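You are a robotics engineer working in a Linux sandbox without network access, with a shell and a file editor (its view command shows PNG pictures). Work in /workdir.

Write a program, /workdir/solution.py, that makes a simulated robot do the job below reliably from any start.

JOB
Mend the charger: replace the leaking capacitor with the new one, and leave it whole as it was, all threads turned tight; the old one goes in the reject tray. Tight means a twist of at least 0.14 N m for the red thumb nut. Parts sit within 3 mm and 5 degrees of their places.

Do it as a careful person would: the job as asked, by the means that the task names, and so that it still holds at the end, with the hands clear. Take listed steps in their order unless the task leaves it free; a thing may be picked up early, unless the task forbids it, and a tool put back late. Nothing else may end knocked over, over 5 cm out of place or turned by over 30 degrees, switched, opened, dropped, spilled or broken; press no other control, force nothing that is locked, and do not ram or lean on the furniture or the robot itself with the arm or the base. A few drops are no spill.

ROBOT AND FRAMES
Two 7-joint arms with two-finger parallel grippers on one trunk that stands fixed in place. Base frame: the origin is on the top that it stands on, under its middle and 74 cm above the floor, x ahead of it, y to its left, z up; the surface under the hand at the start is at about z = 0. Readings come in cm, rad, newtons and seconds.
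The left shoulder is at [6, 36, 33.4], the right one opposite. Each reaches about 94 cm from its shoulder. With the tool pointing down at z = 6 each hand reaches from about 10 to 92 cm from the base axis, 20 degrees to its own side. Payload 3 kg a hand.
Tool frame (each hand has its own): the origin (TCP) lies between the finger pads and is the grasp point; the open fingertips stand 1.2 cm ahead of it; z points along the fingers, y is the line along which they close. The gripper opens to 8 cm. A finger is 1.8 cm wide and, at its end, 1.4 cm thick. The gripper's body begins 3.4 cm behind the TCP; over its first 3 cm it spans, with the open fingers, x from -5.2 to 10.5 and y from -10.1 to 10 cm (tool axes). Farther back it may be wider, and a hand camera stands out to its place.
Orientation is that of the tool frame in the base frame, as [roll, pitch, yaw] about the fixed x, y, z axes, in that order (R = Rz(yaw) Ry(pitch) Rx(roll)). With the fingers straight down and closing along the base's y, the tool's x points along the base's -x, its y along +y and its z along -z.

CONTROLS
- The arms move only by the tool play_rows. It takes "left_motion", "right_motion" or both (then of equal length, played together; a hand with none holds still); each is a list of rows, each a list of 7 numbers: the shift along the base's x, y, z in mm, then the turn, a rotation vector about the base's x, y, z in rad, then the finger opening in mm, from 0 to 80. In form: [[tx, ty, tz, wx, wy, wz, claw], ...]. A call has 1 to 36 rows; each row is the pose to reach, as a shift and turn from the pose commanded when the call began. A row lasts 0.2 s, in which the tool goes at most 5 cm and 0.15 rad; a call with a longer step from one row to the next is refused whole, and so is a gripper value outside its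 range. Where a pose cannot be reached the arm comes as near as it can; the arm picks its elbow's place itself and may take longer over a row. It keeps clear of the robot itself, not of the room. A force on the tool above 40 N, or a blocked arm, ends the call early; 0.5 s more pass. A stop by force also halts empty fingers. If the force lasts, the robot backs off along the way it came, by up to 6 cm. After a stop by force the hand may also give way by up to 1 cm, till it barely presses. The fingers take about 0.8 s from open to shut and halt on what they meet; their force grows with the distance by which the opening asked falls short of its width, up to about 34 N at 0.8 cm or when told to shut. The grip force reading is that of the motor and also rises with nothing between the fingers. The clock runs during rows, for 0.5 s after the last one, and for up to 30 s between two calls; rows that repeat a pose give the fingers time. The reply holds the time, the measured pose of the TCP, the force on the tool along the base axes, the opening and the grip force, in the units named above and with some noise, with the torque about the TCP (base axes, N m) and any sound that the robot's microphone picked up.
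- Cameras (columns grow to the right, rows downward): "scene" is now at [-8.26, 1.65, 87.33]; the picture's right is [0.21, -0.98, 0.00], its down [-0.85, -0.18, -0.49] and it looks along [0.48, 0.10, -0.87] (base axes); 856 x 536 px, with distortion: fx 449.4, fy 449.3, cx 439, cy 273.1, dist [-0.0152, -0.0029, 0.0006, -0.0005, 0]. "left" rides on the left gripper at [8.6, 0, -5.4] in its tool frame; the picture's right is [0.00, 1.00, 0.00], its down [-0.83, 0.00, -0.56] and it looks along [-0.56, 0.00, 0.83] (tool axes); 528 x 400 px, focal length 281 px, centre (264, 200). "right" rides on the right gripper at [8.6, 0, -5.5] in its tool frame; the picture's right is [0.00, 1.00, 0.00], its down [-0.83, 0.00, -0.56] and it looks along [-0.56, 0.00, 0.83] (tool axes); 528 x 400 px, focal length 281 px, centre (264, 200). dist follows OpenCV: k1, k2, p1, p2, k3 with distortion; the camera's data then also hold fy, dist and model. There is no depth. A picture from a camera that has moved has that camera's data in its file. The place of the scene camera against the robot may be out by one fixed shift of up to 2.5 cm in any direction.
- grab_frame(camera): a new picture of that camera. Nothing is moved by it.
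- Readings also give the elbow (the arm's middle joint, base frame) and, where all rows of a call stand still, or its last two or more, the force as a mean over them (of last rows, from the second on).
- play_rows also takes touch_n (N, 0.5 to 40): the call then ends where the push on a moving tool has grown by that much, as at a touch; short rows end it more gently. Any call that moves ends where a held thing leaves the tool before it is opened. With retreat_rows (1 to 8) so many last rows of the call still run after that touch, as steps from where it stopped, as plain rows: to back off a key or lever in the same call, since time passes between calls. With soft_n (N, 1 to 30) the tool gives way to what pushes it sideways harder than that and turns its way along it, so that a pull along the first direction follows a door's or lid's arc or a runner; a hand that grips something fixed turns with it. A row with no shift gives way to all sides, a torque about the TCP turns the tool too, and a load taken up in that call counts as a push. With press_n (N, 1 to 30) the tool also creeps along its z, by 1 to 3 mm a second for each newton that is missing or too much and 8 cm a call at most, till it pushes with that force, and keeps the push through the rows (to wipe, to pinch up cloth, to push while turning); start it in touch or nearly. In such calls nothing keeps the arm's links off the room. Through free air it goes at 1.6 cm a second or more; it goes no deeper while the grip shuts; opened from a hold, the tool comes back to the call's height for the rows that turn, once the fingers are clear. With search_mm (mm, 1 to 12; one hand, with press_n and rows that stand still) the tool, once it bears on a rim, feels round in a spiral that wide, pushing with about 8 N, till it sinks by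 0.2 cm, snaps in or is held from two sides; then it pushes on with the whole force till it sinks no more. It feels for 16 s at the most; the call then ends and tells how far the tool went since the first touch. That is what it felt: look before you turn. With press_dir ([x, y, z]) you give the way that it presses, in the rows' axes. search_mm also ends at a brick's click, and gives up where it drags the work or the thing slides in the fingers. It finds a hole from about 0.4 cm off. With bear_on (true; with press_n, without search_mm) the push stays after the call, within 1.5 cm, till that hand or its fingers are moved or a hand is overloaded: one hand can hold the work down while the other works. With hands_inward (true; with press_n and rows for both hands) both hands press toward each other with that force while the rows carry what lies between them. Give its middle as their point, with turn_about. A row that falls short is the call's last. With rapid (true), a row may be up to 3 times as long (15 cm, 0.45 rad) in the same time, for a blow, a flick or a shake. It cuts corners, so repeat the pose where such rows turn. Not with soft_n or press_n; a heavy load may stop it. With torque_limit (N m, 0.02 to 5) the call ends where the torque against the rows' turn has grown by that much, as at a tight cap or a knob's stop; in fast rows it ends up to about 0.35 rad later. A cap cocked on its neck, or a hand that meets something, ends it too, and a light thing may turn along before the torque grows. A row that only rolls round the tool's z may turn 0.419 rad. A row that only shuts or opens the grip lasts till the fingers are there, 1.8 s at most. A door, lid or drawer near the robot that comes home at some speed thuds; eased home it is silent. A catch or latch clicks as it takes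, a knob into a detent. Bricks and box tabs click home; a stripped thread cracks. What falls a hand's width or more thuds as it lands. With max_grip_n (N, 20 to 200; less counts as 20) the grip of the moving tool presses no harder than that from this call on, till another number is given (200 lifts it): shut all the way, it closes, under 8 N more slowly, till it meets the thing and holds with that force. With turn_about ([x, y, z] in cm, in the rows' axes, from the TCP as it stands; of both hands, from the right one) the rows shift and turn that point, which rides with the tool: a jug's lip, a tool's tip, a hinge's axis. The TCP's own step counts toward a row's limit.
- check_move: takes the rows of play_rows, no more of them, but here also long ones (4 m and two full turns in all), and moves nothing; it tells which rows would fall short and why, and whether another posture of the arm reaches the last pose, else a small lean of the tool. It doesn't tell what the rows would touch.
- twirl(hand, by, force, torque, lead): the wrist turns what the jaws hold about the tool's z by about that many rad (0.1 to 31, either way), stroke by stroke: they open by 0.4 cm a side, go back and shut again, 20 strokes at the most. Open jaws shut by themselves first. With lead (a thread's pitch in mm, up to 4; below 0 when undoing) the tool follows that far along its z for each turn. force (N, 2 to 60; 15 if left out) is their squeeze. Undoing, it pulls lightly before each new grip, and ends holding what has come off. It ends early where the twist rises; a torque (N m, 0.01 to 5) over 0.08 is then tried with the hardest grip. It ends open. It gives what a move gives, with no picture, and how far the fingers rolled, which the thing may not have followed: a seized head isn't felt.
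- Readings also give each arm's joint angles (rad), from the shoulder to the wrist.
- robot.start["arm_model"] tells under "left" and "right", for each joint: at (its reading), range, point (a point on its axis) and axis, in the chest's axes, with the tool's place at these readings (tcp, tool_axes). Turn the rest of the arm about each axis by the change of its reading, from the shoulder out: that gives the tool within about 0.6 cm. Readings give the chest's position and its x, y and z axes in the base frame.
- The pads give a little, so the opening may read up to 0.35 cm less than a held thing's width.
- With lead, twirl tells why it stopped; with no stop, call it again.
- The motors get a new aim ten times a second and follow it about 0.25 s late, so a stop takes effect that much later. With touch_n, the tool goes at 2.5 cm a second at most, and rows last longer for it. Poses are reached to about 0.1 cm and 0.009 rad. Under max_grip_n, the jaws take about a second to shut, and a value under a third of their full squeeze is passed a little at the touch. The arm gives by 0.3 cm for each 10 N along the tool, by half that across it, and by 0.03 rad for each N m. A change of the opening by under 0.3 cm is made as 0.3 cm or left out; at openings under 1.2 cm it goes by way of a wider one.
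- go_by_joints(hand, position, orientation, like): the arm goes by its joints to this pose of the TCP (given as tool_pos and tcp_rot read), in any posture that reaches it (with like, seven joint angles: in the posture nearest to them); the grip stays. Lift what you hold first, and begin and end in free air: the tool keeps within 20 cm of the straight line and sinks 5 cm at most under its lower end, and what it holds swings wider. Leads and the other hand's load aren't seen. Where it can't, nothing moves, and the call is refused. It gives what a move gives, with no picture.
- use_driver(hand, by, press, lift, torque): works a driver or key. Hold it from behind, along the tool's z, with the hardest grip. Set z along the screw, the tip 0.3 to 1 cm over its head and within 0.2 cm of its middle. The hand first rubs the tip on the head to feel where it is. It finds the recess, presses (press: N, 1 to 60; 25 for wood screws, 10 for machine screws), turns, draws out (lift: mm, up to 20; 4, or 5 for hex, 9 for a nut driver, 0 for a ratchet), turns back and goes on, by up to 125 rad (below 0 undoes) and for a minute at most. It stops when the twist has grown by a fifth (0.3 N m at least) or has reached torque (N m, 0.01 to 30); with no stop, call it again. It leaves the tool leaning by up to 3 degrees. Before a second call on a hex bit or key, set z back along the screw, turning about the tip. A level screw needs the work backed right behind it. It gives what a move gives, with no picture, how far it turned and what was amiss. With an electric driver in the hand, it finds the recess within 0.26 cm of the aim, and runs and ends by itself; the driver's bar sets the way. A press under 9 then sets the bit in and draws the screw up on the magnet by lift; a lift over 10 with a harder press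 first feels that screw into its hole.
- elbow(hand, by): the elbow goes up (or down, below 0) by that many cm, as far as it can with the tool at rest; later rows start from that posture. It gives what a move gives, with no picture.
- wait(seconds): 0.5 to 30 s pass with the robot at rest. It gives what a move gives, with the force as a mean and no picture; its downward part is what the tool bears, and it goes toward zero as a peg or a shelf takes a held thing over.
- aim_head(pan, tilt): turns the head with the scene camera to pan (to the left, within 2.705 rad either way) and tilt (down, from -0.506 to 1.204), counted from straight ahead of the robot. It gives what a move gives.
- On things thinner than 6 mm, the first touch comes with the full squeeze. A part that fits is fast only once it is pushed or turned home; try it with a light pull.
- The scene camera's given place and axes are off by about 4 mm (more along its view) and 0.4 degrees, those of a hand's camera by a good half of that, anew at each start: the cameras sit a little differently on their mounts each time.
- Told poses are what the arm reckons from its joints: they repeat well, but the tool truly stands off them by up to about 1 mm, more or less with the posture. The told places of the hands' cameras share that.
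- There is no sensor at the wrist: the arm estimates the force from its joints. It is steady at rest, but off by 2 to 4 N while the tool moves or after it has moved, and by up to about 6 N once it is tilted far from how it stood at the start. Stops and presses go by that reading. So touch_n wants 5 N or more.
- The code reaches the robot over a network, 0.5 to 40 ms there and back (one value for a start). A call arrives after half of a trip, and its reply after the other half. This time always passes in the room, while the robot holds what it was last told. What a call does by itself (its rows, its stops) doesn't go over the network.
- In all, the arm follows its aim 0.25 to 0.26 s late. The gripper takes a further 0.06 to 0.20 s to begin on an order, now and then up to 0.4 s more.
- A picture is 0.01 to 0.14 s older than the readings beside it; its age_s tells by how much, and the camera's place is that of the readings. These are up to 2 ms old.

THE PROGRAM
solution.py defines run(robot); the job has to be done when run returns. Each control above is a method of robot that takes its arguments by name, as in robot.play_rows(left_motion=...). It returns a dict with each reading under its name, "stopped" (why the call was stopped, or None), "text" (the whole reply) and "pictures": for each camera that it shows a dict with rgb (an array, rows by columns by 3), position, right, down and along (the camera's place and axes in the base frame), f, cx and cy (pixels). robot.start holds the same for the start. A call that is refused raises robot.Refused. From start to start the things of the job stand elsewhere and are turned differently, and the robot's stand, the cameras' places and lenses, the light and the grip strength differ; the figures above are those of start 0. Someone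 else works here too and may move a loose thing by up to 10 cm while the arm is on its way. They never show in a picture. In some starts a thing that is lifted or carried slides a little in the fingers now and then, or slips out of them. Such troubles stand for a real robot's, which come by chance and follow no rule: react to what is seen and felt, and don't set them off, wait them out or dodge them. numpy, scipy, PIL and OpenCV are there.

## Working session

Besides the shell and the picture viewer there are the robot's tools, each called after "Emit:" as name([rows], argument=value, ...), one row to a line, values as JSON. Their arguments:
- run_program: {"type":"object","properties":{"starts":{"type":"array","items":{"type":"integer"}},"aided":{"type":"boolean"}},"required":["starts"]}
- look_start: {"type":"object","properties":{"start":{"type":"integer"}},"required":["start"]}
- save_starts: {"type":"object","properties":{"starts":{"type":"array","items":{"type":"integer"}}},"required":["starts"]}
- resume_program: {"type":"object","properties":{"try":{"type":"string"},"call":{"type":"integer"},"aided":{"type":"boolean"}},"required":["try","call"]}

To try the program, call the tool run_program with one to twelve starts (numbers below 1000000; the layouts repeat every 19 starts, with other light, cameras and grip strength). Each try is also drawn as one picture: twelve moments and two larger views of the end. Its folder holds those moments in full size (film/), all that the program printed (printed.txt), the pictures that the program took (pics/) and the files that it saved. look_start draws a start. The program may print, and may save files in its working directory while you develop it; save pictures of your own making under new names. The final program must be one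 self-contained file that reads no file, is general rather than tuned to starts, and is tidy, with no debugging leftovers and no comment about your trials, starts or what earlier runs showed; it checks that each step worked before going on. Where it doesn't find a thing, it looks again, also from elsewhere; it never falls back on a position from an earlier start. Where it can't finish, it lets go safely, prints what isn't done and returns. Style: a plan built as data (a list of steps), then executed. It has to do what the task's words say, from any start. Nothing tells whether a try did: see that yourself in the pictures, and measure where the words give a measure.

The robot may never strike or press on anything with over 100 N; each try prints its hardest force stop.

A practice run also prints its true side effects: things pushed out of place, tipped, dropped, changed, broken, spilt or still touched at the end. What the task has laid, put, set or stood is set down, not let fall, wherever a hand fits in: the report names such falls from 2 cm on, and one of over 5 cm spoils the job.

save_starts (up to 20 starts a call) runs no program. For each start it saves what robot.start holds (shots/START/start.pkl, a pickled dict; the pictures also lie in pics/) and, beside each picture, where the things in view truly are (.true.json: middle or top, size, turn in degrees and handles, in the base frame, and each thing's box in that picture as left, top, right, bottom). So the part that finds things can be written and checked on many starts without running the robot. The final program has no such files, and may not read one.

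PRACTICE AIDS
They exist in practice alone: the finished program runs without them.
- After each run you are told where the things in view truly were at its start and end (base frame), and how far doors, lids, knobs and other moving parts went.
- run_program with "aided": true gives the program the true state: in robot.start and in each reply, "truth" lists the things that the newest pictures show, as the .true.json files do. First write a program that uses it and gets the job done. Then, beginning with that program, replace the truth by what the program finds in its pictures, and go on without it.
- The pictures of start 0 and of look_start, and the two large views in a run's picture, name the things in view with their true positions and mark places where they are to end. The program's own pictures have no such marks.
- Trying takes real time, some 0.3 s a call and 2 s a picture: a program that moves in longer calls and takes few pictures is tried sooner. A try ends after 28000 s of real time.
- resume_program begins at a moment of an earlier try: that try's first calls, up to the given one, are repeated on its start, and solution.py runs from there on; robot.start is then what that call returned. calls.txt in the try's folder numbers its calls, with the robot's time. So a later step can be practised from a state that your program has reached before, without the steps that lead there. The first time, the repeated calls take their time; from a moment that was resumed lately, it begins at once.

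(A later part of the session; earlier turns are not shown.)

```bash
cd /workdir; cat src/e_find.py src/e_grasp.py src/g_plan.py
```

```text
# ---------------------------------------------------------------- spotting parts

ON_BENCH = (0.7, 0.7, 0, 0, 0, 0.15)
ANYWHERE = (0.7, 0.7, 0.7, 0.2, 0.2, 0.2)
BASES = (((0, 0), 5.0), ((6, 36), 11.5), ((6, -36), 11.5))
LOOK_ALIKE = {"brown": ("orange", None)}    # the tray, and the charger's brass and coil
CELL, CORNER = 0.5, np.array([-4.0, -40.0])
LEVELS = (0, 0.7, 1.4, 2.1, 3, 4, 5, 7, 10, 13)
GRID = CORNER + CELL * np.dstack(np.meshgrid(np.arange(140), np.arange(210), indexing="ij"))


def footing(pose):
    """The level frame at the origin of a pose."""
    return shift(*place_of(pose))


def blobs(view, colour):
    """The convex outlines of the patches of a colour."""
    mask = (view.mask(colour) & ~view.hidden).view(np.uint8)
    mask = cv2.morphologyEx(mask, cv2.MORPH_OPEN, np.ones((2, 2), np.uint8))
    contours, _ = cv2.findContours(mask, cv2.RETR_LIST, cv2.CHAIN_APPROX_SIMPLE)
    return [cv2.convexHull(contour)[:, 0].astype(np.float32) for contour in contours
            if cv2.contourArea(contour) > 40 and cv2.contourArea(contour, True) < 0]


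def centroid(polygon):
    moments = cv2.moments(polygon)
    return np.array([moments["m10"], moments["m01"]]) / max(moments["m00"], 1e-6)


def guesses(view, kind, floors):
    """Rough poses in which a part would cover one of the blobs of its colour.

    floors holds the levels that it may lie on, each with a mask of where that level is.
    """
    colour, index = kind.mark
    corners = kind.patches[index].corners

    def shape(pose):
        pixels = np.clip(view.project(carry(pose, corners)), 0, view.rgb.shape[1::-1])
        return pixels[hull_of(pixels)].astype(np.float32)

    def overlap(pose):
        common = cv2.intersectConvexConvex(blob, shape(pose))[0]
        return common / (cv2.contourArea(blob) + cv2.contourArea(shape(pose)) - common)

    for blob, rest, (floor, extent) in itertools.product(blobs(view, colour), kind.rests, floors):
        middle = carry(rest, corners).mean(axis=0)
        spot = view.at_level(centroid(blob), floor + middle[2])
        if not values_at(extent, spot, beyond=False):
            continue
        poses = [level(*spot, yaw) @ shift(*-middle) @ rest for yaw in np.arange(0, math.pi, deg(7.5))]
        if not 0.4 < cv2.contourArea(blob) / max(cv2.contourArea(shape(poses[0])), 1.0) < 2.5:
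            continue
        poses = [max(poses, key=overlap)]
        for _ in range(3):
            poses.append(shift(*spot - view.at_level(centroid(shape(poses[-1])), spot[2])) @ poses[-1])
        pose = max(poses, key=overlap)
        if overlap(pose) > 0.45:
            yield from lookalikes(kind, pose)


def lookalikes(kind, pose):
    """A pose and those with the same rough outline: turned end for end, or rolled over."""
    middle = middle_of(kind, pose)
    ends = [pose, shift(*middle) @ turn(z=math.pi) @ shift(*-middle) @ pose]
    if kind.is_round and is_lying(pose):
        return [end @ turn(z=deg(roll)) for end in ends for roll in range(0, 180 if kind.period else 1, 45)]
    return ends if kind.period > math.pi else ends[:1]


def shape_of(thing, riders):
    """The patches of a thing and of the parts that ride on it."""
    return thing.kind.patches + [patch._replace(corners=carry(part.offset, patch.corners))
                                 for part in riders for patch in part.kind.patches]


class Bench:
    """What is known of the bench: the things of the job, and where there is room."""

    def __init__(self):
        self.charger, self.tray = Part("charger", CHARGER), Part("reject tray", TRAY)
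        self.parts = {name: Part(name, kind, seat) for name, (kind, seat) in STACK.items()}
        for part in self.parts.values():
            if part.kind is not NEW_CAPACITOR:
                part.carrier, part.offset = self.charger, part.seat
        self.clear = np.zeros((len(LEVELS), *GRID.shape[:2]), bool)

    def riders(self, thing):
        return [part for part in self.parts.values() if part.carrier is thing]

    def placed(self):
        """The things whose places on the bench or the charger are known."""
        loose = [thing for thing in (self.charger, self.tray, *self.parts.values()) if thing.is_loose]
        return loose + (self.riders(self.charger) if self.charger.is_loose else [])

    def floors(self):
        """The levels that a part may have fallen on: the low parts of the bench, and the tops of things."""
        tops = [(solid[:, 2].max(), cells_under(solid, margin=2)) for thing in self.placed()
                if thing is not self.tray for solid in thing.solids]
        return [(0.0, self.relief() < 10)] + tops

    def fits(self, thing, poses, views, slack, reaches=(14, 8, 4, 2)):
        """Fits of a thing to the views from each of the poses, the best first; none sinks into the bench."""
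        patches = shape_of(thing, self.riders(thing))
        fits = (fit(patches, pose, views, slack, footing(pose), reaches=reaches) for pose in poses)
        return sorted((found for found in fits if found.support and lowest(thing.kind, found.pose) > -0.3),
                      key=lambda found: -found.merit)

    def without_doubles(self, thing, view):
        """A view without what other things show of the colour by which this one is spotted."""
        colours = LOOK_ALIKE.get(thing.kind.mark[0], thing.kind.mark[:1])
        return view.ignoring([carry(other.pose, patch.corners) for other in self.placed() if other is not thing
                              for patch in other.kind.patches if patch.colour in colours], margin=3)

    def bears(self, thing, pose):
        """Whether there is anything under a thing in this pose for it to lie on."""
        under = cells_under(np.vstack(solids_of(thing.kind, pose)), margin=1)
        return lowest(thing.kind, pose) < self.relief(without=thing)[under].max(initial=0) + 0.6

    def sightings(self, thing, views, near=None):
        """The fits of a thing wherever the views may show it, the likeliest first.

        A part that has been lost may lie on top of other things, or, less likely, lean against them.
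        """
        views = [self.without_doubles(thing, view) for view in views]
        fallen = thing.seat is not None and thing.last_seen is not None
        floors = self.floors() if fallen else [(0.0, np.ones(GRID.shape[:2], bool))]
        poses = [pose for view in views for pose in guesses(view, thing.kind, floors)
                 if near is None or math.dist(middle_of(thing.kind, pose)[:2], near[:2]) < 6]
        fits = self.fits(thing, poses, views, ON_BENCH)
        if fallen:
            leaning = self.fits(thing, [found.pose for found in fits[:6]], views, ANYWHERE)
            fits += [found._replace(merit=0.8 * found.merit) for found in leaning if self.bears(thing, found.pose)]
        return sorted(fits, key=lambda found: -found.merit)

    def follow(self, thing, view):
        """Tell whether a view shows a thing about where it is known to be, and note its exact pose."""
        moved = self.fits(thing, lookalikes(thing.kind, thing.pose), [view], ON_BENCH)
        unmoved = self.fits(thing, [thing.pose], [view], ON_BENCH, reaches=(4, 3, 2))
        found = max(moved + unmoved, key=lambda found: found.merit, default=Fit(thing.pose))
        if found.support > 0.6:
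            thing.offset = found.pose
        return found.support > 0.6

    def follow_round(self, part, view):
        """Follow the loose parts beside a part, which may have been pushed along with it."""
        for other in self.parts.values():
            if other.is_loose and 0 < math.dist(other.middle, part.middle) < 8 and not self.follow(other, view):
                fits = self.sightings(other, [view], near=other.middle)
                other.offset = fits[0].pose if fits and fits[0].support > 0.7 else other.offset

    def is_on_its_seat(self, part):
        """Whether a part that was lost has dropped back onto its studs."""
        x, y, z = part.middle - middle_of(part.kind, self.charger.pose @ part.seat)
        return part.kind in (NUT, SLEEVE) and math.hypot(x, y) < 0.5 and abs(z) < 1.5

    def note(self, view):
        """Note at each level where the view shows free air with the mat behind it."""
        bare = view.bare_mat()
        for clear, z in zip(self.clear, LEVELS):
            clear |= view.read(bare, view.project(np.dstack([GRID, np.full(GRID.shape[:2], z)])))

    def relief(self, without=None):
        """The height map, with the known things drawn in at their present places.

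        Views from above cannot bound the height of narrow things such as leads; they count as low.
        """
        free = self.clear[:-1] & self.clear[1:]
        bounds = np.where(free.any(axis=0), np.take(LEVELS, free.argmax(axis=0)), 30.0)
        heights = grown(np.maximum(grown(grown(bounds, -7), 7), np.minimum(bounds, 2.5)), 1)
        solids = [(thing, solid) for thing in self.placed() for solid in thing.solids]
        for _, solid in solids:
            heights[cells_under(solid, margin=3)] = 0
        for centre, radius in BASES:
            heights[np.linalg.norm(GRID - centre, axis=2) < radius] = 30
        return piled_up(heights, [solid for thing, solid in solids if thing is not without])

    def room_for(self, part):
        """Height maps for the hand that puts a part down and fetches it again, and for the part itself.

        They also hold the places that are kept free. Parts from higher up in the charger lie there
        all that time; those from lower down come and go meanwhile, and need room for the fingers.
        """
        for_hand = for_part = self.relief(without=part)
        for other in self.parts.values():
            for pose in (other.parking, other.offset if other.is_loose else None):
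                if other is not part and pose is not None:
                    solids, lower_by = solids_of(other.kind, pose), part.seat[2, 3] - other.seat[2, 3]
                    for_hand = piled_up(for_hand, solids * int(lower_by <= 0))
                    for_part = piled_up(for_part, solids + [finger_room(other.kind, pose)] * int(lower_by >= 0))
        return for_hand, for_part


def grown(layer, cells):
    """A map whose high parts have spread, or shrunk, by so many cells."""
    return (cv2.dilate if cells > 0 else cv2.erode)(layer, np.ones((2 * abs(cells) + 1,) * 2, np.uint8))


def cells_under(solid, margin):
    mask = np.zeros(GRID.shape[:2], np.uint8)
    cells = ((solid[hull_of(solid[:, :2]), :2] - CORNER) / CELL).round().astype(np.int32)
    cv2.fillConvexPoly(mask, cells[:, ::-1].copy(), 1)
    return grown(mask, margin) > 0


def piled_up(relief, solids):
    for solid in solids:
        relief = np.maximum(relief, cells_under(solid, margin=1) * (solid[:, 2].max() + 0.2))
    return relief


def values_at(layer, points, beyond):
    """What a map of the bench holds under the points."""
    cells = ((points[..., :2] - CORNER) / CELL).round().astype(int)
    inside = ((cells >= 0) & (cells < layer.shape)).all(axis=-1)
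    return np.where(inside, layer[cells[..., 0] * inside, cells[..., 1] * inside], beyond)


def dips(relief, points):
    """How deep each point dips into a height map."""
    return np.maximum(values_at(relief, points, beyond=30) - np.maximum(points[..., 2], 0), 0)


def crowding(relief, points):
    """The cost of a cloud of points, or of each of several, for coming near to the things in a height map."""
    return sum(weight * np.log1p(dips(grown(relief, cells), points).sum(axis=-1))
               for cells, weight in ((-1, 10.0), (0, 1.5), (1, 0.4), (3, 0.1)))


# ---------------------------------------------------------------- grasps

# How the tool may lean about the line along which it closes; beyond, its camera or motor meets the bench.
LEANS = [turn(y=deg(lean)) @ FLIP for lean in sorted(range(-25, 46, 5), key=abs)]
TOPPLING = deg(22)  # the tilt from which a part that is let go still settles upright
FIT, PASS, MOVE = "fit it", "pass it over", "move it"

Grasp = namedtuple("Grasp", "arm tool width use")


def gripping(kind, pose, spot, yaw, lean=0.0, aside=0.0):
    """The tool pose at a spot of a loose part, high enough for the fingertips to clear what it lies on."""
    x, y, z = carry(pose, spot) + [0, 0, 0.2 * is_lying(pose)]
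    least = lowest(kind, pose) + 1.2 * math.cos(lean) + 0.9 * abs(math.sin(lean)) + 0.25
    return level(x, y, max(z, least), yaw) @ shift(aside) @ turn(y=lean) @ FLIP


def is_upturned(kind, pose):
    return not kind.is_round and pose[2, 2] < -0.7


def pinches_of(kind, pose):
    return kind.upturned if is_upturned(kind, pose) else kind.pinches


def is_passed_over(kind, pose):
    """Whether a part that lies so is best taken by the left hand and handed to the right."""
    return is_upturned(kind, pose) or (kind in (NEW_CAPACITOR, SLEEVE) and abs(pose[2, 2]) < 0.2)


def proper_grasp(kind, pose):
    """The tool pose that leads to fitting a loose part with the least ado."""
    heading, spots = heading_of(kind, pose), [pinch.spot for pinch in pinches_of(kind, pose)]
    if kind.is_round and is_passed_over(kind, pose):
        return gripping(kind, pose, min(spots), heading)
    return gripping(kind, pose, spots[0], heading, deg(45) * (pose[2, 2] < 0.7))


def all_grasps(kind, pose):
    """Tool poses that grip a loose part, each with the fingers' gap and whether it is the grip for fitting."""
    heading, on_end = heading_of(kind, pose), kind.is_round and abs(pose[2, 2]) > 0.97
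    for pinch, angle, lean, aside in itertools.product(
            pinches_of(kind, pose), range(0, 360, 30 if on_end else 180), (0, 25, -25, 45), (0, 0.5, -0.5)):
        if not (on_end and pinch.lengthwise):
            yaw = heading + deg(angle + 90 * pinch.lengthwise)
            is_plain = pinch is kind.pinches[0] and lean == aside == 0 and (on_end or angle == 0)
            yield (gripping(kind, pose, pinch.spot, yaw, deg(lean), aside), pinch.width,
                   is_plain and tilt_of(pose) < deg(5) and kind is not NEW_CAPACITOR)


def least_tilt(hold):
    """How near to upright the hand can bring a part that it holds so."""
    return min(tilt_of(lean @ hold) for lean in LEANS)


def grounded(kind, pose):
    """The pose shifted so that the part touches the bench with its middle over the origin."""
    return shift(*-middle_of(kind, pose)[:2], -lowest(kind, pose)) @ pose


def landing(kind, hold):
    """The pose over the origin in which a part that is held so is let go, and the one that it comes to rest in."""
    poses, rest = [lean @ hold for lean in LEANS], kind.rests[0]
    if is_lying(rest) or (kind.is_round and least_tilt(hold) > TOPPLING):
        pose, rest = min(poses, key=lambda pose: round(abs(pose[2, 2]), 1)), next(filter(is_lying, kind.rests))
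    elif least_tilt(hold) > deg(100):
        pose, rest = max(poses, key=tilt_of), kind.rests[-1]
    else:
        pose = min(poses, key=tilt_of)
    heading = 0.0 if kind.is_round and not is_lying(rest) else heading_of(kind, pose)
    return grounded(kind, turn(z=-heading) @ pose), rest


def awkwardness(arm, tool, width, relief):
    """How badly a tool pose suits an arm and its open hand; zero if there is room all round."""
    hand = hand_points(tool, width + PLAY)
    from_mast = np.linalg.norm(hand[:, :2], axis=1).min()
    return arm.strain(tool) + dips(relief, hand).sum() + 2 * max(7.5 - from_mast, 0)


def finger_room(kind, pose):
    """The strip of mat where the fingers go round a part."""
    return carry(proper_grasp(kind, pose), box(0.7, (kind.width + PLAY) / 2 + 1.5, (0, 0))) * [1, 1, 0]


def footprint(kind, pose):
    """Points all over the mat that a part covers, and a little beyond."""
    x, y = np.abs(np.vstack(solids_of(kind, pose))[:, :2]).max(axis=0) + 0.4
    return np.array(lattice(np.linspace(-x, x, int(2 * x) + 2), np.linspace(-y, y, int(2 * y) + 2), 0))


def cheapest_first(offers, toll):
    """Sorted pairs of a cost and a choice, sorted anew with a toll added, which is worked out only as needed."""
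    waiting = []
    for number, (cost, choice) in enumerate(offers):
        while waiting and waiting[0][0] <= cost:
            yield heapq.heappop(waiting)[::2]
        heapq.heappush(waiting, (cost + toll(choice), number, choice))
    yield from (offer[::2] for offer in sorted(waiting))


# ---------------------------------------------------------------- the plan

Step = namedtuple("Step", "words action part", defaults=(None,))

PLAN = [
    Step("look over the bench", Mender.survey),
    Step("measure the right camera's mount", Mender.calibrate_right),
    Step("measure the left camera's mount", Mender.calibrate_left),
    Step("choose where to put the parts down", Mender.share_out_the_mat),
    Step("undo the first thumb nut", Mender.take_off, "first nut"),
    Step("undo the second thumb nut", Mender.take_off, "second nut"),
    Step("lift off the guard", Mender.take_off, "guard"),
    Step("lift off the first sleeve", Mender.take_off, "first sleeve"),
    Step("lift off the second sleeve", Mender.take_off, "second sleeve"),
    Step("lift off the board", Mender.take_off, "board"),
    Step("put the leaking capacitor in the reject tray", Mender.discard, "old capacitor"),
    Step("gather what has gone astray", Mender.gather),
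    Step("plug in the new capacitor", Mender.plug_in, "new capacitor"),
    Step("put the board back", Mender.put_back, "board"),
    Step("put the second sleeve back", Mender.put_back, "second sleeve"),
    Step("put the first sleeve back", Mender.put_back, "first sleeve"),
    Step("put the guard back", Mender.put_back, "guard"),
    Step("turn the second thumb nut tight", Mender.screw_on, "second nut"),
    Step("turn the first thumb nut tight", Mender.screw_on, "first nut"),
    Step("take the hands away", Mender.stand_back),
]
TRIES = 8


def carry_out(mender, step):
    """Do one step, trying again after a trouble; tell whether it is done."""
    for attempt in range(TRIES):
        try:
            if attempt:
                mender.recover()
            step.action(mender, *([step.part] if step.part else []))
            return True
        except (Trouble, ValueError, cv2.error) as trouble:
            print(f"While trying to {step.words}: {trouble}.")
    return False


def run(robot):
    mender = Mender(robot)
    for number, step in enumerate(PLAN):
        if not carry_out(mender, step):
            print("Not done: " + "; ".join(left.words for left in PLAN[number:]) + ".")
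            carry_out(mender, Step("let go", Mender.give_up))
            return
    print("The charger is mended.")
```

```bash
cd /workdir; sed -n 1,300p src/f_work.py
```

```text
# ---------------------------------------------------------------- the work

def camera_at(x, y, z, yaw, tilt=0.0):
    """The tool pose that brings the camera to a place, looking ahead along the yaw."""
    return level(x, y, z, yaw) @ turn(y=tilt) @ FLIP @ shift(-8.6, 0, 5.45)


AHEAD = deg(90)     # the right hand's handiest yaw
LOOKOUTS = [camera_at(x, y, z, deg(yaw), deg(tilt)) for x, y, z, yaw, tilt in (
    (26, -6, 40, 90, 25), (30, 17, 35, 90, 5), (38, 12, 35, 180, 10),
    (36, -10, 35, 180, 10), (34, 26, 33, 150, 10), (16, 12, 36, 30, 15), (40, 0, 38, 90, 20))]
SIDES = (0, 60, -60, 30, -30, 90, -90, 120, -120)
CALIBRATION = ((225, 8, 23.5), (180, 7, 26), (135, 9, 23.5), (45, 7, 26), (5, 8, 23.5), (90, 11, 23.5))
HAND_OVER = level(38, 0, 28, -AHEAD) @ turn(y=deg(-45)) @ FLIP
TURN_OVER = level(36, 0, 35, -AHEAD) @ turn(y=deg(-67.5)) @ FLIP
MOUNTED = (0.3, 0.3, 0.3, 0.005, 0.005, 0.005)
MEASURED = (0.08, 0.08, 0.05, 0, 0, 0.005)
AS_GRIPPED = (0.04, 0.2, 1.0, 0.01, 0.01, 0.01)
PASSED_OVER = (0.3, 0.2, 1.0, 0.01, 0.01, 0.01)
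SWAYING = (0.5, 0.2, 1.0, 0.01, 0.15, 0.01)
IN_HAND = {NUT: (NUT.patches, AS_GRIPPED), SLEEVE: (SLEEVE_IN_SHADE, AS_GRIPPED), NEW_CAPACITOR: (BARREL, PASSED_OVER)}
TOUCH = 7.0         # N
LEAD = 0.8          # mm a turn
THREAD = 0.5        # how far a nut rises till it leaves its thread
SNUG = 0.2          # N m at which the running down of a nut ends
TIGHT = 0.2         # N m that a nut has to bear: 0.14, and a margin for the wrist's coarse reading
ENTRY = {NEW_CAPACITOR: SOCKET_TOP + 0.7, BOARD: STUD_TOP, SLEEVE: STUD_TOP, GUARD: STUD_TOP - 1.45, NUT: STUD_TOP}


class Mender:
    """The steps of the job."""

    def __init__(self, robot):
        station = Station(robot)
        self.left = Arm(station, "left", RESTING, berth=24, front=deg(-15), way_out=[0, deg(65), deg(130)], stretch=14)
        self.right = Arm(station, "right", TRAVEL, berth=17, front=deg(35), way_out=[deg(20), deg(-35)], stretch=0)
        self.bench = Bench()

    # ------------------------------------------------------------ looking

    def call_on(self, arm):
        """Get one arm ready for work, with the other at rest."""
        (self.left if arm is self.right else self.right).retire()
        arm.wake()

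    def can_reach(self, arm, pose):
        self.call_on(arm)
        return arm.can_reach(pose)

    def look(self, arm):
        """A view beyond what the hand holds."""
        return arm.look().ignoring(arm.load.solids if arm.load else [])

    def look_from(self, arm, pose):
        self.call_on(arm)
        arm.fly(pose)
        view = self.look(arm)
        self.bench.note(view)
        return view

    def views_of(self, spot, back, *arms):
        """Views of a spot from several sides, steep ones first, taken as they are asked for."""
        tall = grown(self.bench.relief(), -12)
        for arm, slant, angle in itertools.product(arms or (self.right, self.left), (0, 15, 30), SIDES):
            yaw = deg(angle) + (AHEAD if arm is self.right else 0.0)
            pose = level(*spot[:2], 0, yaw) @ turn(y=-deg(slant)) @ camera_at(-back, 0, TRAVEL + 5.5, 0)
            pose = at_height(pose, TRAVEL)
            if not awkwardness(arm, pose, arm.gap, tall) and self.can_reach(arm, pose):
                yield self.look_from(arm, pose)

    def lookouts(self, thing):
        """Views for a search, first of the place where a thing was lost and then of the whole bench."""
        if thing.last_seen is not None:
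            yield from itertools.islice(self.views_of(place_of(thing.last_seen), 8.0), 3)
        yield from (self.look_from(self.right, pose) for pose in LOOKOUTS if self.can_reach(self.right, pose))

    def search(self, thing):
        """Look for a thing whose place is not known, going close to whatever may be it; return the last view."""
        examined = []
        for lookout in self.lookouts(thing):
            for sighting in self.bench.sightings(thing, [lookout]):
                spot = middle_of(thing.kind, sighting.pose)
                if sighting.support > 0.4 and all(math.dist(spot[:2], other[:2]) > 3 for other in examined):
                    examined.append(spot)
                    view = self.examine(thing, spot, lookout)
                    if view:
                        return view
        raise Astray(f"the {thing.name} is nowhere to be seen")

    def examine(self, thing, spot, lookout):
        """Measure from two sides how a thing lies at a spot; return the last view if it is truly there."""
        earlier = []
        for view in itertools.chain(itertools.islice(self.views_of(spot, 5.0 + radius_of(thing.kind)), 3), [lookout]):
            for other in earlier:
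                fits = self.bench.sightings(thing, [other, view], near=spot) if other.arm is view.arm else []
                if fits and fits[0].support > 0.55:
                    thing.is_found_at(fits[0].pose)
                    return view
            earlier.append(view)
        return None

    def find(self, thing):
        """Measure from close by where a thing lies, searching for it if it has gone; return the last view."""
        if thing.offset is not None:
            for view in itertools.islice(self.views_of(thing.middle, 3.0 + radius_of(thing.kind)), 2):
                if self.bench.follow(thing, view):
                    return view
            thing.lose()
        return self.search(thing)

    def confirm(self, thing, view):
        """The pose in which a view shows a thing that should not have moved since it was found."""
        fits = self.bench.fits(thing, [thing.pose], [view], ON_BENCH, reaches=(20, 10, 5, 2))
        if not fits or fits[0].support < 0.3 or np.greater(apart(thing.pose, fits[0].pose), (1.0, 0.35)).any():
            raise Trouble(f"the {thing.name} is not where it was")
        return fits[0].pose

    def gauge(self, part):
        """Measure how a part sits in the right hand, where it may have slid; return the view beyond it."""
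        view, (patches, usual) = self.right.look(), IN_HAND.get(part.kind, (part.kind.patches, SWAYING))
        plain, swayed = (
            max((fit(patches, raised(part.pose, -slid), [view], slack, self.right.pose, reaches=(14, 8, 4, 2))
                 for slid in (0, 0.7, 1.4, -0.5)), key=lambda found: found.support) for slack in (usual, SWAYING))
        found = swayed if swayed.support > plain.support + 0.2 else plain
        if found.support < 0.4:
            raise Trouble(f"the {part.name} was not seen in the fingers")
        part.rides_on(self.right, found.pose)
        return view.ignoring(part.solids)

    def gauge_blades(self, part):
        """Measure with the left camera how the blades of a held capacitor stand."""
        view = self.left.look()
        poses = [part.pose @ turn(z=deg(roll)) for roll in range(0, 180, 15)]
        ends = [fit(BLADE_END, pose, [view], (0.3, 0.3, 0.3, 0.02, 0.02, 2.0)) for pose in poses]
        tips = [fit(BLADE_TIPS, end.pose, [view], (0.1, 0.1, 0.1, 0, 0, 2.0), reaches=(4, 3, 3, 2)) for end in ends]
        found = max(tips, key=lambda found: found.support)
        if found.support < 0.55:
            raise Trouble(f"the blades of the {part.name} were not seen")
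        part.rides_on(part.carrier, found.pose)

    # ------------------------------------------------------------ picking and placing

    def hover(self, arm, tool, part):
        """Fly to a place over a tool pose from which the hand can feel its way down."""
        depth = dips(self.bench.relief(without=part), hand_points(tool, arm.opening)).max()
        arm.fly(raised(tool, np.clip(TRAVEL - tool[2, 3], 4.0, 4.0 + depth)))

    def close_on(self, arm, part, tool, width):
        """Bring the open fingers round a part and shut them on it."""
        if arm.move(tool @ shift(z=-0.3), stride=0.6, touch=TOUCH + 2):
            raise Trouble(f"the fingers met something on their way to the {part.name}")
        arm.settle(tool)
        if not -0.3 < arm.grip(width - SQUEEZE) - width < 0.8:
            arm.grip(width + PLAY)
            raise Trouble(f"the fingers missed the {part.name}")

    def take(self, arm, part):
        """Note that a part is in the fingers, which square it and centre it between them."""
        hold = inverse(arm.pose) @ part.pose
        closing = hold[1, :3]
        face = unit(closing * [1, 1, 0] if part.kind.is_round and abs(closing[2]) < 0.7 else closing.round())
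        hold = turn(*np.cross(hold[:3, :3] @ face, [0, 1, 0])) @ hold
        part.carrier, part.offset, arm.load = arm, shift(y=-middle_of(part.kind, hold)[1]) @ hold, part

    def release(self, part, carrier):
        """Let go of a part, which then rides on the carrier, and draw the hand back."""
        arm = part.carrier
        part.rides_on(carrier, part.pose)
        arm.load = None
        arm.grip(arm.opening + SQUEEZE + PLAY)
        arm.move(arm.pose @ shift(z=-3.0), stride=1.5)

    def choose_grasp(self, part, detour):
        """The handiest grasp of a loose part; detour is the cost of one that only serves to move it.

        The height map errs on the high side, so a tighter grasp is allowed each time that none was found.
        """
        kind, relief = part.kind, self.bench.relief(without=part)
        own = piled_up(np.zeros_like(relief), part.solids)
        grasps = [Grasp(arm, tool, width, FIT if fits and arm is self.right else MOVE)
                  for tool, width, fits in all_grasps(kind, part.pose) for arm in (self.right, self.left)]
        if is_passed_over(kind, part.pose):
            grasps += [Grasp(self.left, proper_grasp(kind, pose), pinches_of(kind, pose)[0].width, PASS)
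                       for pose in (part.pose, part.pose @ turn(z=math.pi))]

        def cost(arm, tool, width, use):
            total = 3 * (awkwardness(arm, tool, width, relief) + dips(own, carry(tool, HAND_BODY)).sum())
            total += part.misgiving(tool)
            if use is MOVE:
                tilt = 0.0 if is_lying(kind.rests[0]) else least_tilt(inverse(tool) @ part.pose)
                total += detour + 15 * tilt + 2 * tilt_of(tool @ FLIP) + math.dist(tool[:2, 3], part.middle[:2])
            return total

        ranking = sorted(((cost(*grasp), grasp) for grasp in grasps),
                         key=lambda pair: (pair[0] // 5, pair[1].arm is self.left, pair[0]))
        for price, grasp in ranking[:80]:
            if price < 150 * min(1 + part.refusals, 4) and self.can_reach(grasp.arm, grasp.tool):
                return grasp
        part.refusals += 1
        raise Astray(f"neither hand can get at the {part.name}")

    def pick_up(self, part, detour=10):
        """Lift a loose part, after a last look that it is still there; tell what the grasp is good for."""
        self.bench.follow_round(part, self.find(part))
        if self.bench.is_on_its_seat(part):
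            part.carrier, part.offset = self.bench.charger, part.seat
            raise Trouble(f"the {part.name} has dropped onto its stud")
        arm, tool, width, use = self.choose_grasp(part, detour)
        part.missed.append(tool)
        arm.grip(width + PLAY)
        self.hover(arm, tool, part)
        pose = self.confirm(part, arm.look())
        tool, part.offset = pose @ inverse(part.pose) @ tool, pose
        self.close_on(arm, part, tool, width)
        part.missed.clear()
        self.take(arm, part)
        self.lift(part)
        return use

    def lift(self, part):
        """Raise a held part straight up, feeling its way as long as it may be on the studs.

        A nut is unscrewed as it rises, or the mouth of its thread would hold it back.
        """
        arm, charger = part.carrier, self.bench.charger
        rise = STUD_TOP + 0.5 - part.pose[2, 3]
        if part.kind in (OLD_CAPACITOR, NEW_CAPACITOR):
            arm.move(raised(arm.pose, 1.5), stride=0.4)
        elif 0 < rise < 6 and math.dist(part.middle[:2], charger.pose[:2, 3]) < 8:
            room = np.clip(arm.roll_at(arm.pose) + ROLL, 0, 0.9)
            twist, stride = (-room, 0.1) if part.kind is NUT else (0.0, 0.4)
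            if arm.move(raised(arm.pose, rise) @ turn(z=twist), stride=stride, touch=2 * TOUCH):
                self.release(part, charger)
                part.offset = part.seat
                raise Trouble(f"the {part.name} is stuck")
        arm.move(raised(arm.pose, 2.0))

    def lower(self, part, target, onto=None):
        """Bring a held part down on what lies under the target pose; it may have slid in the fingers."""
        arm = part.carrier
        goal = target @ inverse(part.offset)
        self.hover(arm, goal, part)
        if onto:
            self.confirm(onto, self.look(arm))
        if arm.move(raised(goal, 2.0), stride=0.6, touch=TOUCH + 2):
            raise Trouble(f"something lies where the {part.name} was to go")
        if not arm.move(raised(goal, -1.3), stride=0.15, touch=TOUCH):
            raise Trouble(f"the {part.name} met nothing to stand on")

    def free_places(self, part, rest):
        """Level frames from which a part that rests so can be fetched, each with its cost, the cheapest first.

        For want of room on the mat, the board goes on the guard.
        """
        kind, charger, guard = part.kind, self.bench.charger, self.bench.parts["guard"]
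        for_hand, for_part = self.bench.room_for(part)
        arm, yaw = (self.left, 0.0) if is_passed_over(kind, rest) else (self.right, AHEAD)
        tool, area = proper_grasp(kind, rest), footprint(kind, rest)
        hand = hand_points(tool, kind.width + PLAY)
        near = place_of(charger.pose @ shift(-12, 8) if part.parking is None else part.parking)
        free = (for_part == 0) & (GRID[..., 0] > 11) & (GRID[..., 0] < charger.pose[0, 3] + 11)
        spots = np.pad(GRID[::2, ::2][free[::2, ::2]], ((0, 0), (0, 1)))
        cramped = sum(np.maximum(room - np.linalg.norm(spots[:, :2] - centre, axis=1), 0)
                      for centre, room in (((0, 0), 19), (arm.shoulder[:2], NEAREST + 4)))
        places = []
        for angle in np.radians(range(-90, 91, 15)):
            costs = 0.3 * abs(angle) + 0.15 * cramped + 0.03 * np.linalg.norm(spots - near, axis=1) + sum(
                crowding(relief, spots[:, None] + carry(turn(z=yaw + angle), points))
                for relief, points in ((for_hand, hand), (for_part, area)))
            places += [(cost, level(*spot, yaw + angle)) for cost, spot in zip(costs, spots) if cost < 60]
        if kind is BOARD and guard.is_loose and max(tilt_of(rest), tilt_of(guard.pose)) < deg(3):
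            on_guard = raised(guard.pose, length_of(GUARD))
            places.append((1.5 + crowding(for_hand, carry(on_guard, hand)), on_guard))
        return cheapest_first(sorted(places, key=lambda pair: pair[0]), lambda place: 1.5 * arm.strain(place @ tool))

    def choose_place(self, part, pose, rest):
        """The best place where a held part can be let go in this pose."""
        arm, relief, tool = part.carrier, grown(self.bench.relief(), -1), pose @ inverse(part.offset)

        def toll(place):
            goal = place @ tool
            return 2 * arm.strain(goal) + awkwardness(arm, goal, arm.opening + SQUEEZE, relief) + part.misgiving(goal)

        for _, place in itertools.islice(cheapest_first(self.free_places(part, rest), toll), 60):
            if self.can_reach(arm, place @ tool):
                part.missed.append(place @ tool)
                return place
        raise Trouble(f"there is no room for the {part.name}")

    def set_down(self, part):
        """Put a held part on a free place, upright if it will stand, and see how it has come to rest."""
        arm, (pose, rest) = part.carrier, landing(part.kind, part.offset)
        place = self.choose_place(part, pose, rest)
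        self.lower(part, place @ pose, onto=self.bench.parts["guard"] if place[2, 3] > 1 else None)
        self.release(part, None)
        part.offset, part.missed = place @ rest, []
        if not self.bench.follow(part, arm.look()):
            self.find(part)
```

```bash
cd /workdir; sed -n 300,600p src/f_work.py
```

```text
            self.find(part)

    def get_hold_of(self, part):
        """Get a part into either hand, from wherever it is."""
        if part.carrier is self.bench.charger:
            self.detach(part)
        elif part.carrier is None:
            self.pick_up(part)

    def fetch(self, part):
        """Get a loose part into the right hand, held as it is needed for fitting."""
        for detour in (10, 40, 40, 40):
            use = self.pick_up(part, detour)
            if use is PASS:
                self.pass_over(part)
            if use is FIT or (use is PASS and part.kind.is_round):
                return
            self.set_down(part)
        raise Trouble(f"the {part.name} cannot be taken the right way")

    def pass_over(self, part):
        """Give a part that the left hand holds crosswise or upside down to the right hand, top first."""
        left, right = self.left, self.right
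        left.fly(HAND_OVER if part.kind.is_round else TURN_OVER)
        if part.kind is NEW_CAPACITOR:
            self.gauge_blades(part)
        along = -part.pose[:3, 2]
        across = unit(np.cross(along, left.pose[:3, 2]))
        facing = part.pose @ shift(z=length_of(part.kind) - 0.35)
        facing[:3, :3] = np.array([np.cross(across, along), across, along]).T
        skew = yaw_of(FLIP @ inverse(facing) @ part.pose)
        rolls = np.radians(range(-35, 36, 5) if part.kind is NEW_CAPACITOR else [0])
        misfits = np.abs(np.abs(wrap(skew + rolls, math.pi)) - SKEW) + np.abs(rolls) / 2
        grasp = facing @ turn(z=rolls[misfits.argmin()])
        right.grip(part.kind.width + PLAY)
        right.move(grasp @ shift(z=-10), grasp @ shift(z=-3))
        self.close_on(right, part, grasp, part.kind.width)
        self.take(right, part)
        left.load = None
        left.grip(left.gap + PLAY)
        left.move(left.pose @ shift(1.0, 0, -1.5), stride=1.0)
        if part.kind is NEW_CAPACITOR:
            self.gauge_blades(part)
        self.part_hands()
        self.call_on(right)

    def part_hands(self):
        """Draw the empty hand away if the two have met."""
        if apart(self.left.pose, self.right.pose)[0] < 8:
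            arm, way = (self.left, shift(4.0, 0, -4.0)) if self.right.load else (self.right, shift(z=-10.0))
            arm.move(arm.pose @ way, stride=1.5)

    def recover(self):
        """Free the hands after a trouble, and note a part that has left the fingers."""
        for arm in (self.right, self.left):
            if arm.has_lost_load():
                arm.load.lose()
                arm.load = None
            if arm.load is None and arm.opening < arm.gap - 0.3:
                arm.grip(min(arm.gap + PLAY, 8.0))
            if arm.pose[2, 3] < TRAVEL - 1 and arm.load:
                self.lift(arm.load)
        self.part_hands()

    def give_up(self):
        """Put down whatever is in the hands, and take them away."""
        self.recover()
        for arm in (self.right, self.left):
            if arm.load:
                self.set_down(arm.load)
        self.stand_back()

    # ------------------------------------------------------------ steps

    def survey(self):
        """Find the charger, the tray and the new capacitor, and see where the mat is bare."""
        views = [self.look_from(self.right, lookout) for lookout in LOOKOUTS[:4]]
        for thing in (self.bench.charger, self.bench.tray, self.bench.parts["new capacitor"]):
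            fits = (found for view in views for found in self.bench.sightings(thing, [view]))
            thing.offset = next((found.pose for found in fits if found.support > 0.5), None)
            if thing.offset is None:
                self.search(thing)

    def calibrate_right(self):
        """Learn how the right camera sits on its mount, by viewing the charger from all round."""
        charger = self.bench.charger
        if charger.offset is None:
            self.search(charger)
        x, y, _ = place_of(charger.pose)
        poses = [level(x, y, 0, deg(yaw)) @ camera_at(-back, 0, z, 0) for yaw, back, z in CALIBRATION]
        views = [self.look_from(self.right, pose) for pose in poses if not self.right.strain(pose)]
        patches = shape_of(charger, self.bench.riders(charger))
        found = fit(patches, charger.pose, views, ON_BENCH, mount_slack=MOUNTED, reaches=(20, 10, 5, 3, 2))
        if found.support < 0.7:
            charger.offset = None
            raise Trouble("the views of the charger do not agree")
        charger.offset, self.right.mount = found.pose, found.mount

    def calibrate_left(self):
        """Learn the same of the left camera, by viewing the charger where the right one has found it."""
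        charger = self.bench.charger
        self.find(charger)
        offered = (view for back in (10.0, 14.0, 6.0) for view in self.views_of(charger.middle, back, self.left))
        views = list(itertools.islice(offered, 3))
        patches = shape_of(charger, self.bench.riders(charger))
        found = views and fit(patches, charger.pose, views, MEASURED, mount_slack=MOUNTED, reaches=(20, 10, 5, 3, 2))
        if not found or found.support < 0.55:
            raise Trouble("the left camera does not see the charger")
        self.left.mount = found.mount

    def share_out_the_mat(self):
        """Keep places free for the parts that will have to be put down; the board takes what is left."""
        self.call_on(self.right)
        for name in ("guard", "new capacitor", "first nut", "second nut", "first sleeve", "second sleeve"):
            part = self.bench.parts[name]
            rest = part.kind.rests[0]
            poses = (place @ rest for cost, place in self.free_places(part, rest) if cost < 15)
            part.parking = next((pose for pose in itertools.islice(poses, 30)
                                 if is_lying(pose) or self.right.can_reach(proper_grasp(part.kind, pose))), None)

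    def unscrew(self, part, grasp):
        """Turn a nut till it comes off its thread or will turn no more, and keep hold of it."""
        arm = self.right
        for _ in range(6):
            reply = arm.twirl(-31, lead=-LEAD)
            if reply["stopped"]:
                part.offset = raised(part.seat, THREAD)
                if "still held" not in reply["text"]:
                    arm.grip(part.kind.width + PLAY)
                    self.close_on(arm, part, raised(grasp, THREAD), part.kind.width)
                return
            arm.settle(at_height(grasp, min(arm.pose[2, 3], grasp[2, 3] + THREAD)))
        raise Trouble(f"the {part.name} does not come off")

    def detach(self, part):
        """Take a part off the charger."""
        arm, charger = self.right, self.bench.charger
        self.find(charger)
        grasp = part.pose @ shift(z=part.kind.grip) @ FLIP
        arm.grip(part.kind.width + PLAY)
        arm.fly(at_height(grasp, STUD_TOP + 3))
        self.check_charger(arm.look())
        self.close_on(arm, part, grasp, part.kind.width)
        if part.kind is NUT:
            self.unscrew(part, grasp)
        self.take(arm, part)
        self.lift(part)
        arm.fly(at_height(grasp, TRAVEL))

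    def check_charger(self, view):
        charger = self.bench.charger
        if apart(charger.pose, self.confirm(charger, view))[0] > 0.5:
            raise Trouble("the charger has moved")

    def take_off(self, name):
        """Take a part off the charger and put it on the mat; a small one that has gone astray can wait."""
        part = self.bench.parts[name]
        try:
            self.get_hold_of(part)
        except Astray as trouble:
            if part.carrier is not None or not part.kind.is_round:
                raise
            print(f"For now {trouble}.")
        else:
            self.set_down(part)

    def gather(self):
        """Fetch from the bare charger, or from wherever else, the parts that went astray."""
        for part in self.bench.parts.values():
            if part.kind in (NUT, SLEEVE) and not (part.is_loose and lowest(part.kind, part.pose) < 0.5):
                self.get_hold_of(part)
                self.set_down(part)

    def is_tray_filled(self):
        """Whether something shows in the tray."""
        view = self.find(self.bench.tray)
        mouth = view.cover([carry(self.bench.tray.pose, box(5.0, 4.0, (2.8, 2.8)))]) & ~view.hidden
        return (mouth & ~view.mask("red") & ~view.mask("orange")).sum() > 0.035 * mouth.sum()

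    def place_in_tray(self, part):
        """The pose in which a held capacitor lies on the floor of the tray, or leans on it ready to lie down."""
        arm, tray, relief = part.carrier, self.bench.tray, self.bench.relief()
        yaws = sorted(np.arange(4) * math.pi / 2 + yaw_of(tray.pose), key=lambda yaw: abs(wrap(yaw - AHEAD)))
        poses = [grounded(part.kind, lean @ part.offset) for lean in LEANS]
        poses = [shift(*-pose[:2, 3] - 1.5 * unit(pose[:2, 2])) @ pose for pose in poses if abs(pose[2, 2]) < 0.95]
        targets = [level(*tray.pose[:2, 3], 0.5, yaw) @ pose for yaw in yaws for pose in poses[:4]]
        for target in sorted(targets, key=lambda target: awkwardness(
                arm, target @ inverse(part.offset), arm.opening + SQUEEZE, relief)):
            if self.can_reach(arm, target @ inverse(part.offset)):
                return target
        raise Trouble("the hand does not get to the tray")

    def discard(self, name):
        """Pull the old capacitor and lay it in the tray."""
        part, tray = self.bench.parts[name], self.bench.tray
        if self.is_tray_filled() and part.carrier is None:
            return
        self.get_hold_of(part)
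        self.lower(part, self.place_in_tray(part), onto=tray)
        self.release(part, None)
        part.lose()
        if not self.is_tray_filled():
            raise Trouble(f"the {name} is not in the tray")

    def line_up(self, part):
        """Bring a part just over its studs or its socket, and tell the tool pose that seats it."""
        arm, charger = self.right, self.bench.charger
        if part.carrier is not None:
            self.get_hold_of(part)
            self.set_down(part)
        self.find(charger)
        self.fetch(part)
        spin = yaw_of(FLIP @ part.offset)
        part.offset = part.offset @ turn(z=(wrap(spin, part.kind.period) if part.kind.period else 0.0) - spin)
        seat = charger.pose @ part.seat
        arm.fly(at_height(seat, STUD_TOP + 2.0) @ inverse(part.offset))
        self.check_charger(self.gauge(part))
        over = at_height(seat, ENTRY[part.kind] + 0.4) @ inverse(part.offset)
        if arm.move(raised(over, 0.3), stride=0.6, touch=TOUCH + 2):
            raise Trouble(f"the {part.name} met something on its way down")
        arm.settle(over)
        return seat @ inverse(part.offset)

    def slide_home(self, part, goal):
        """Lower a part till it bears, and tell how far it then stands over its seat."""
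        if not self.right.move(raised(goal, -1.0), stride=0.15, touch=TOUCH + 3):
            raise Trouble(f"the {part.name} met no seat")
        return part.pose[2, 3] - part.seat[2, 3]

    def thread_on(self, part, proud):
        """Slide a part down the studs till it stands no more than so much over its seat."""
        goal = self.line_up(part)
        if self.slide_home(part, goal) > proud:
            self.right.stand(press_n=8, search_mm=3)
            if self.slide_home(part, at_height(self.right.pose, goal[2, 3])) > proud:
                raise Trouble(f"the {part.name} does not go down")

    def leave_fitted(self, part):
        self.release(part, self.bench.charger)
        part.offset, part.parking = part.seat, None

    def put_back(self, name):
        """Put a part onto the studs."""
        part = self.bench.parts[name]
        self.thread_on(part, proud=0.3)
        self.leave_fitted(part)

    def plug_in(self, name):
        """Push the new capacitor into the socket till it snaps in."""
        part, arm = self.bench.parts[name], self.right
        self.slide_home(part, self.line_up(part))
        if not any("snap" in arm.stand(press_n=force, search_mm=3)["text"] for force in (20, 28)):
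            raise Trouble(f"the {name} does not snap into the socket")
        self.leave_fitted(part)

    def screw_on(self, name):
        """Put a nut on its stud, run it down and turn it tight."""
        part, arm, charger = self.bench.parts[name], self.right, self.bench.charger
        self.thread_on(part, proud=0.8)
        seated = charger.pose @ part.seat @ shift(z=part.kind.grip) @ FLIP
        height = part.pose[2, 3] + part.kind.grip - 0.1
        part.carrier, part.offset, part.parking, arm.load = charger, part.seat, None, None
        arm.grip(part.kind.width + PLAY)
        rolled = 0.0
        for _ in range(7):
            arm.settle(at_height(seated, max(height, seated[2, 3])))
            reply = arm.twirl(31, lead=LEAD, torque=SNUG)
            rolled, height = rolled + abs(reply["fingers rolled"]), arm.pose[2, 3]
            if "twist" in reply["text"] and rolled > 25:
                arm.settle(seated)
                if arm.wring() >= TIGHT:
                    arm.move(raised(arm.pose, 3.0))
                    return
        raise Trouble(f"the {name} does not get tight")

    def stand_back(self):
        """Take both hands away."""
        for arm in (self.right, self.left):
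            arm.retire()
```

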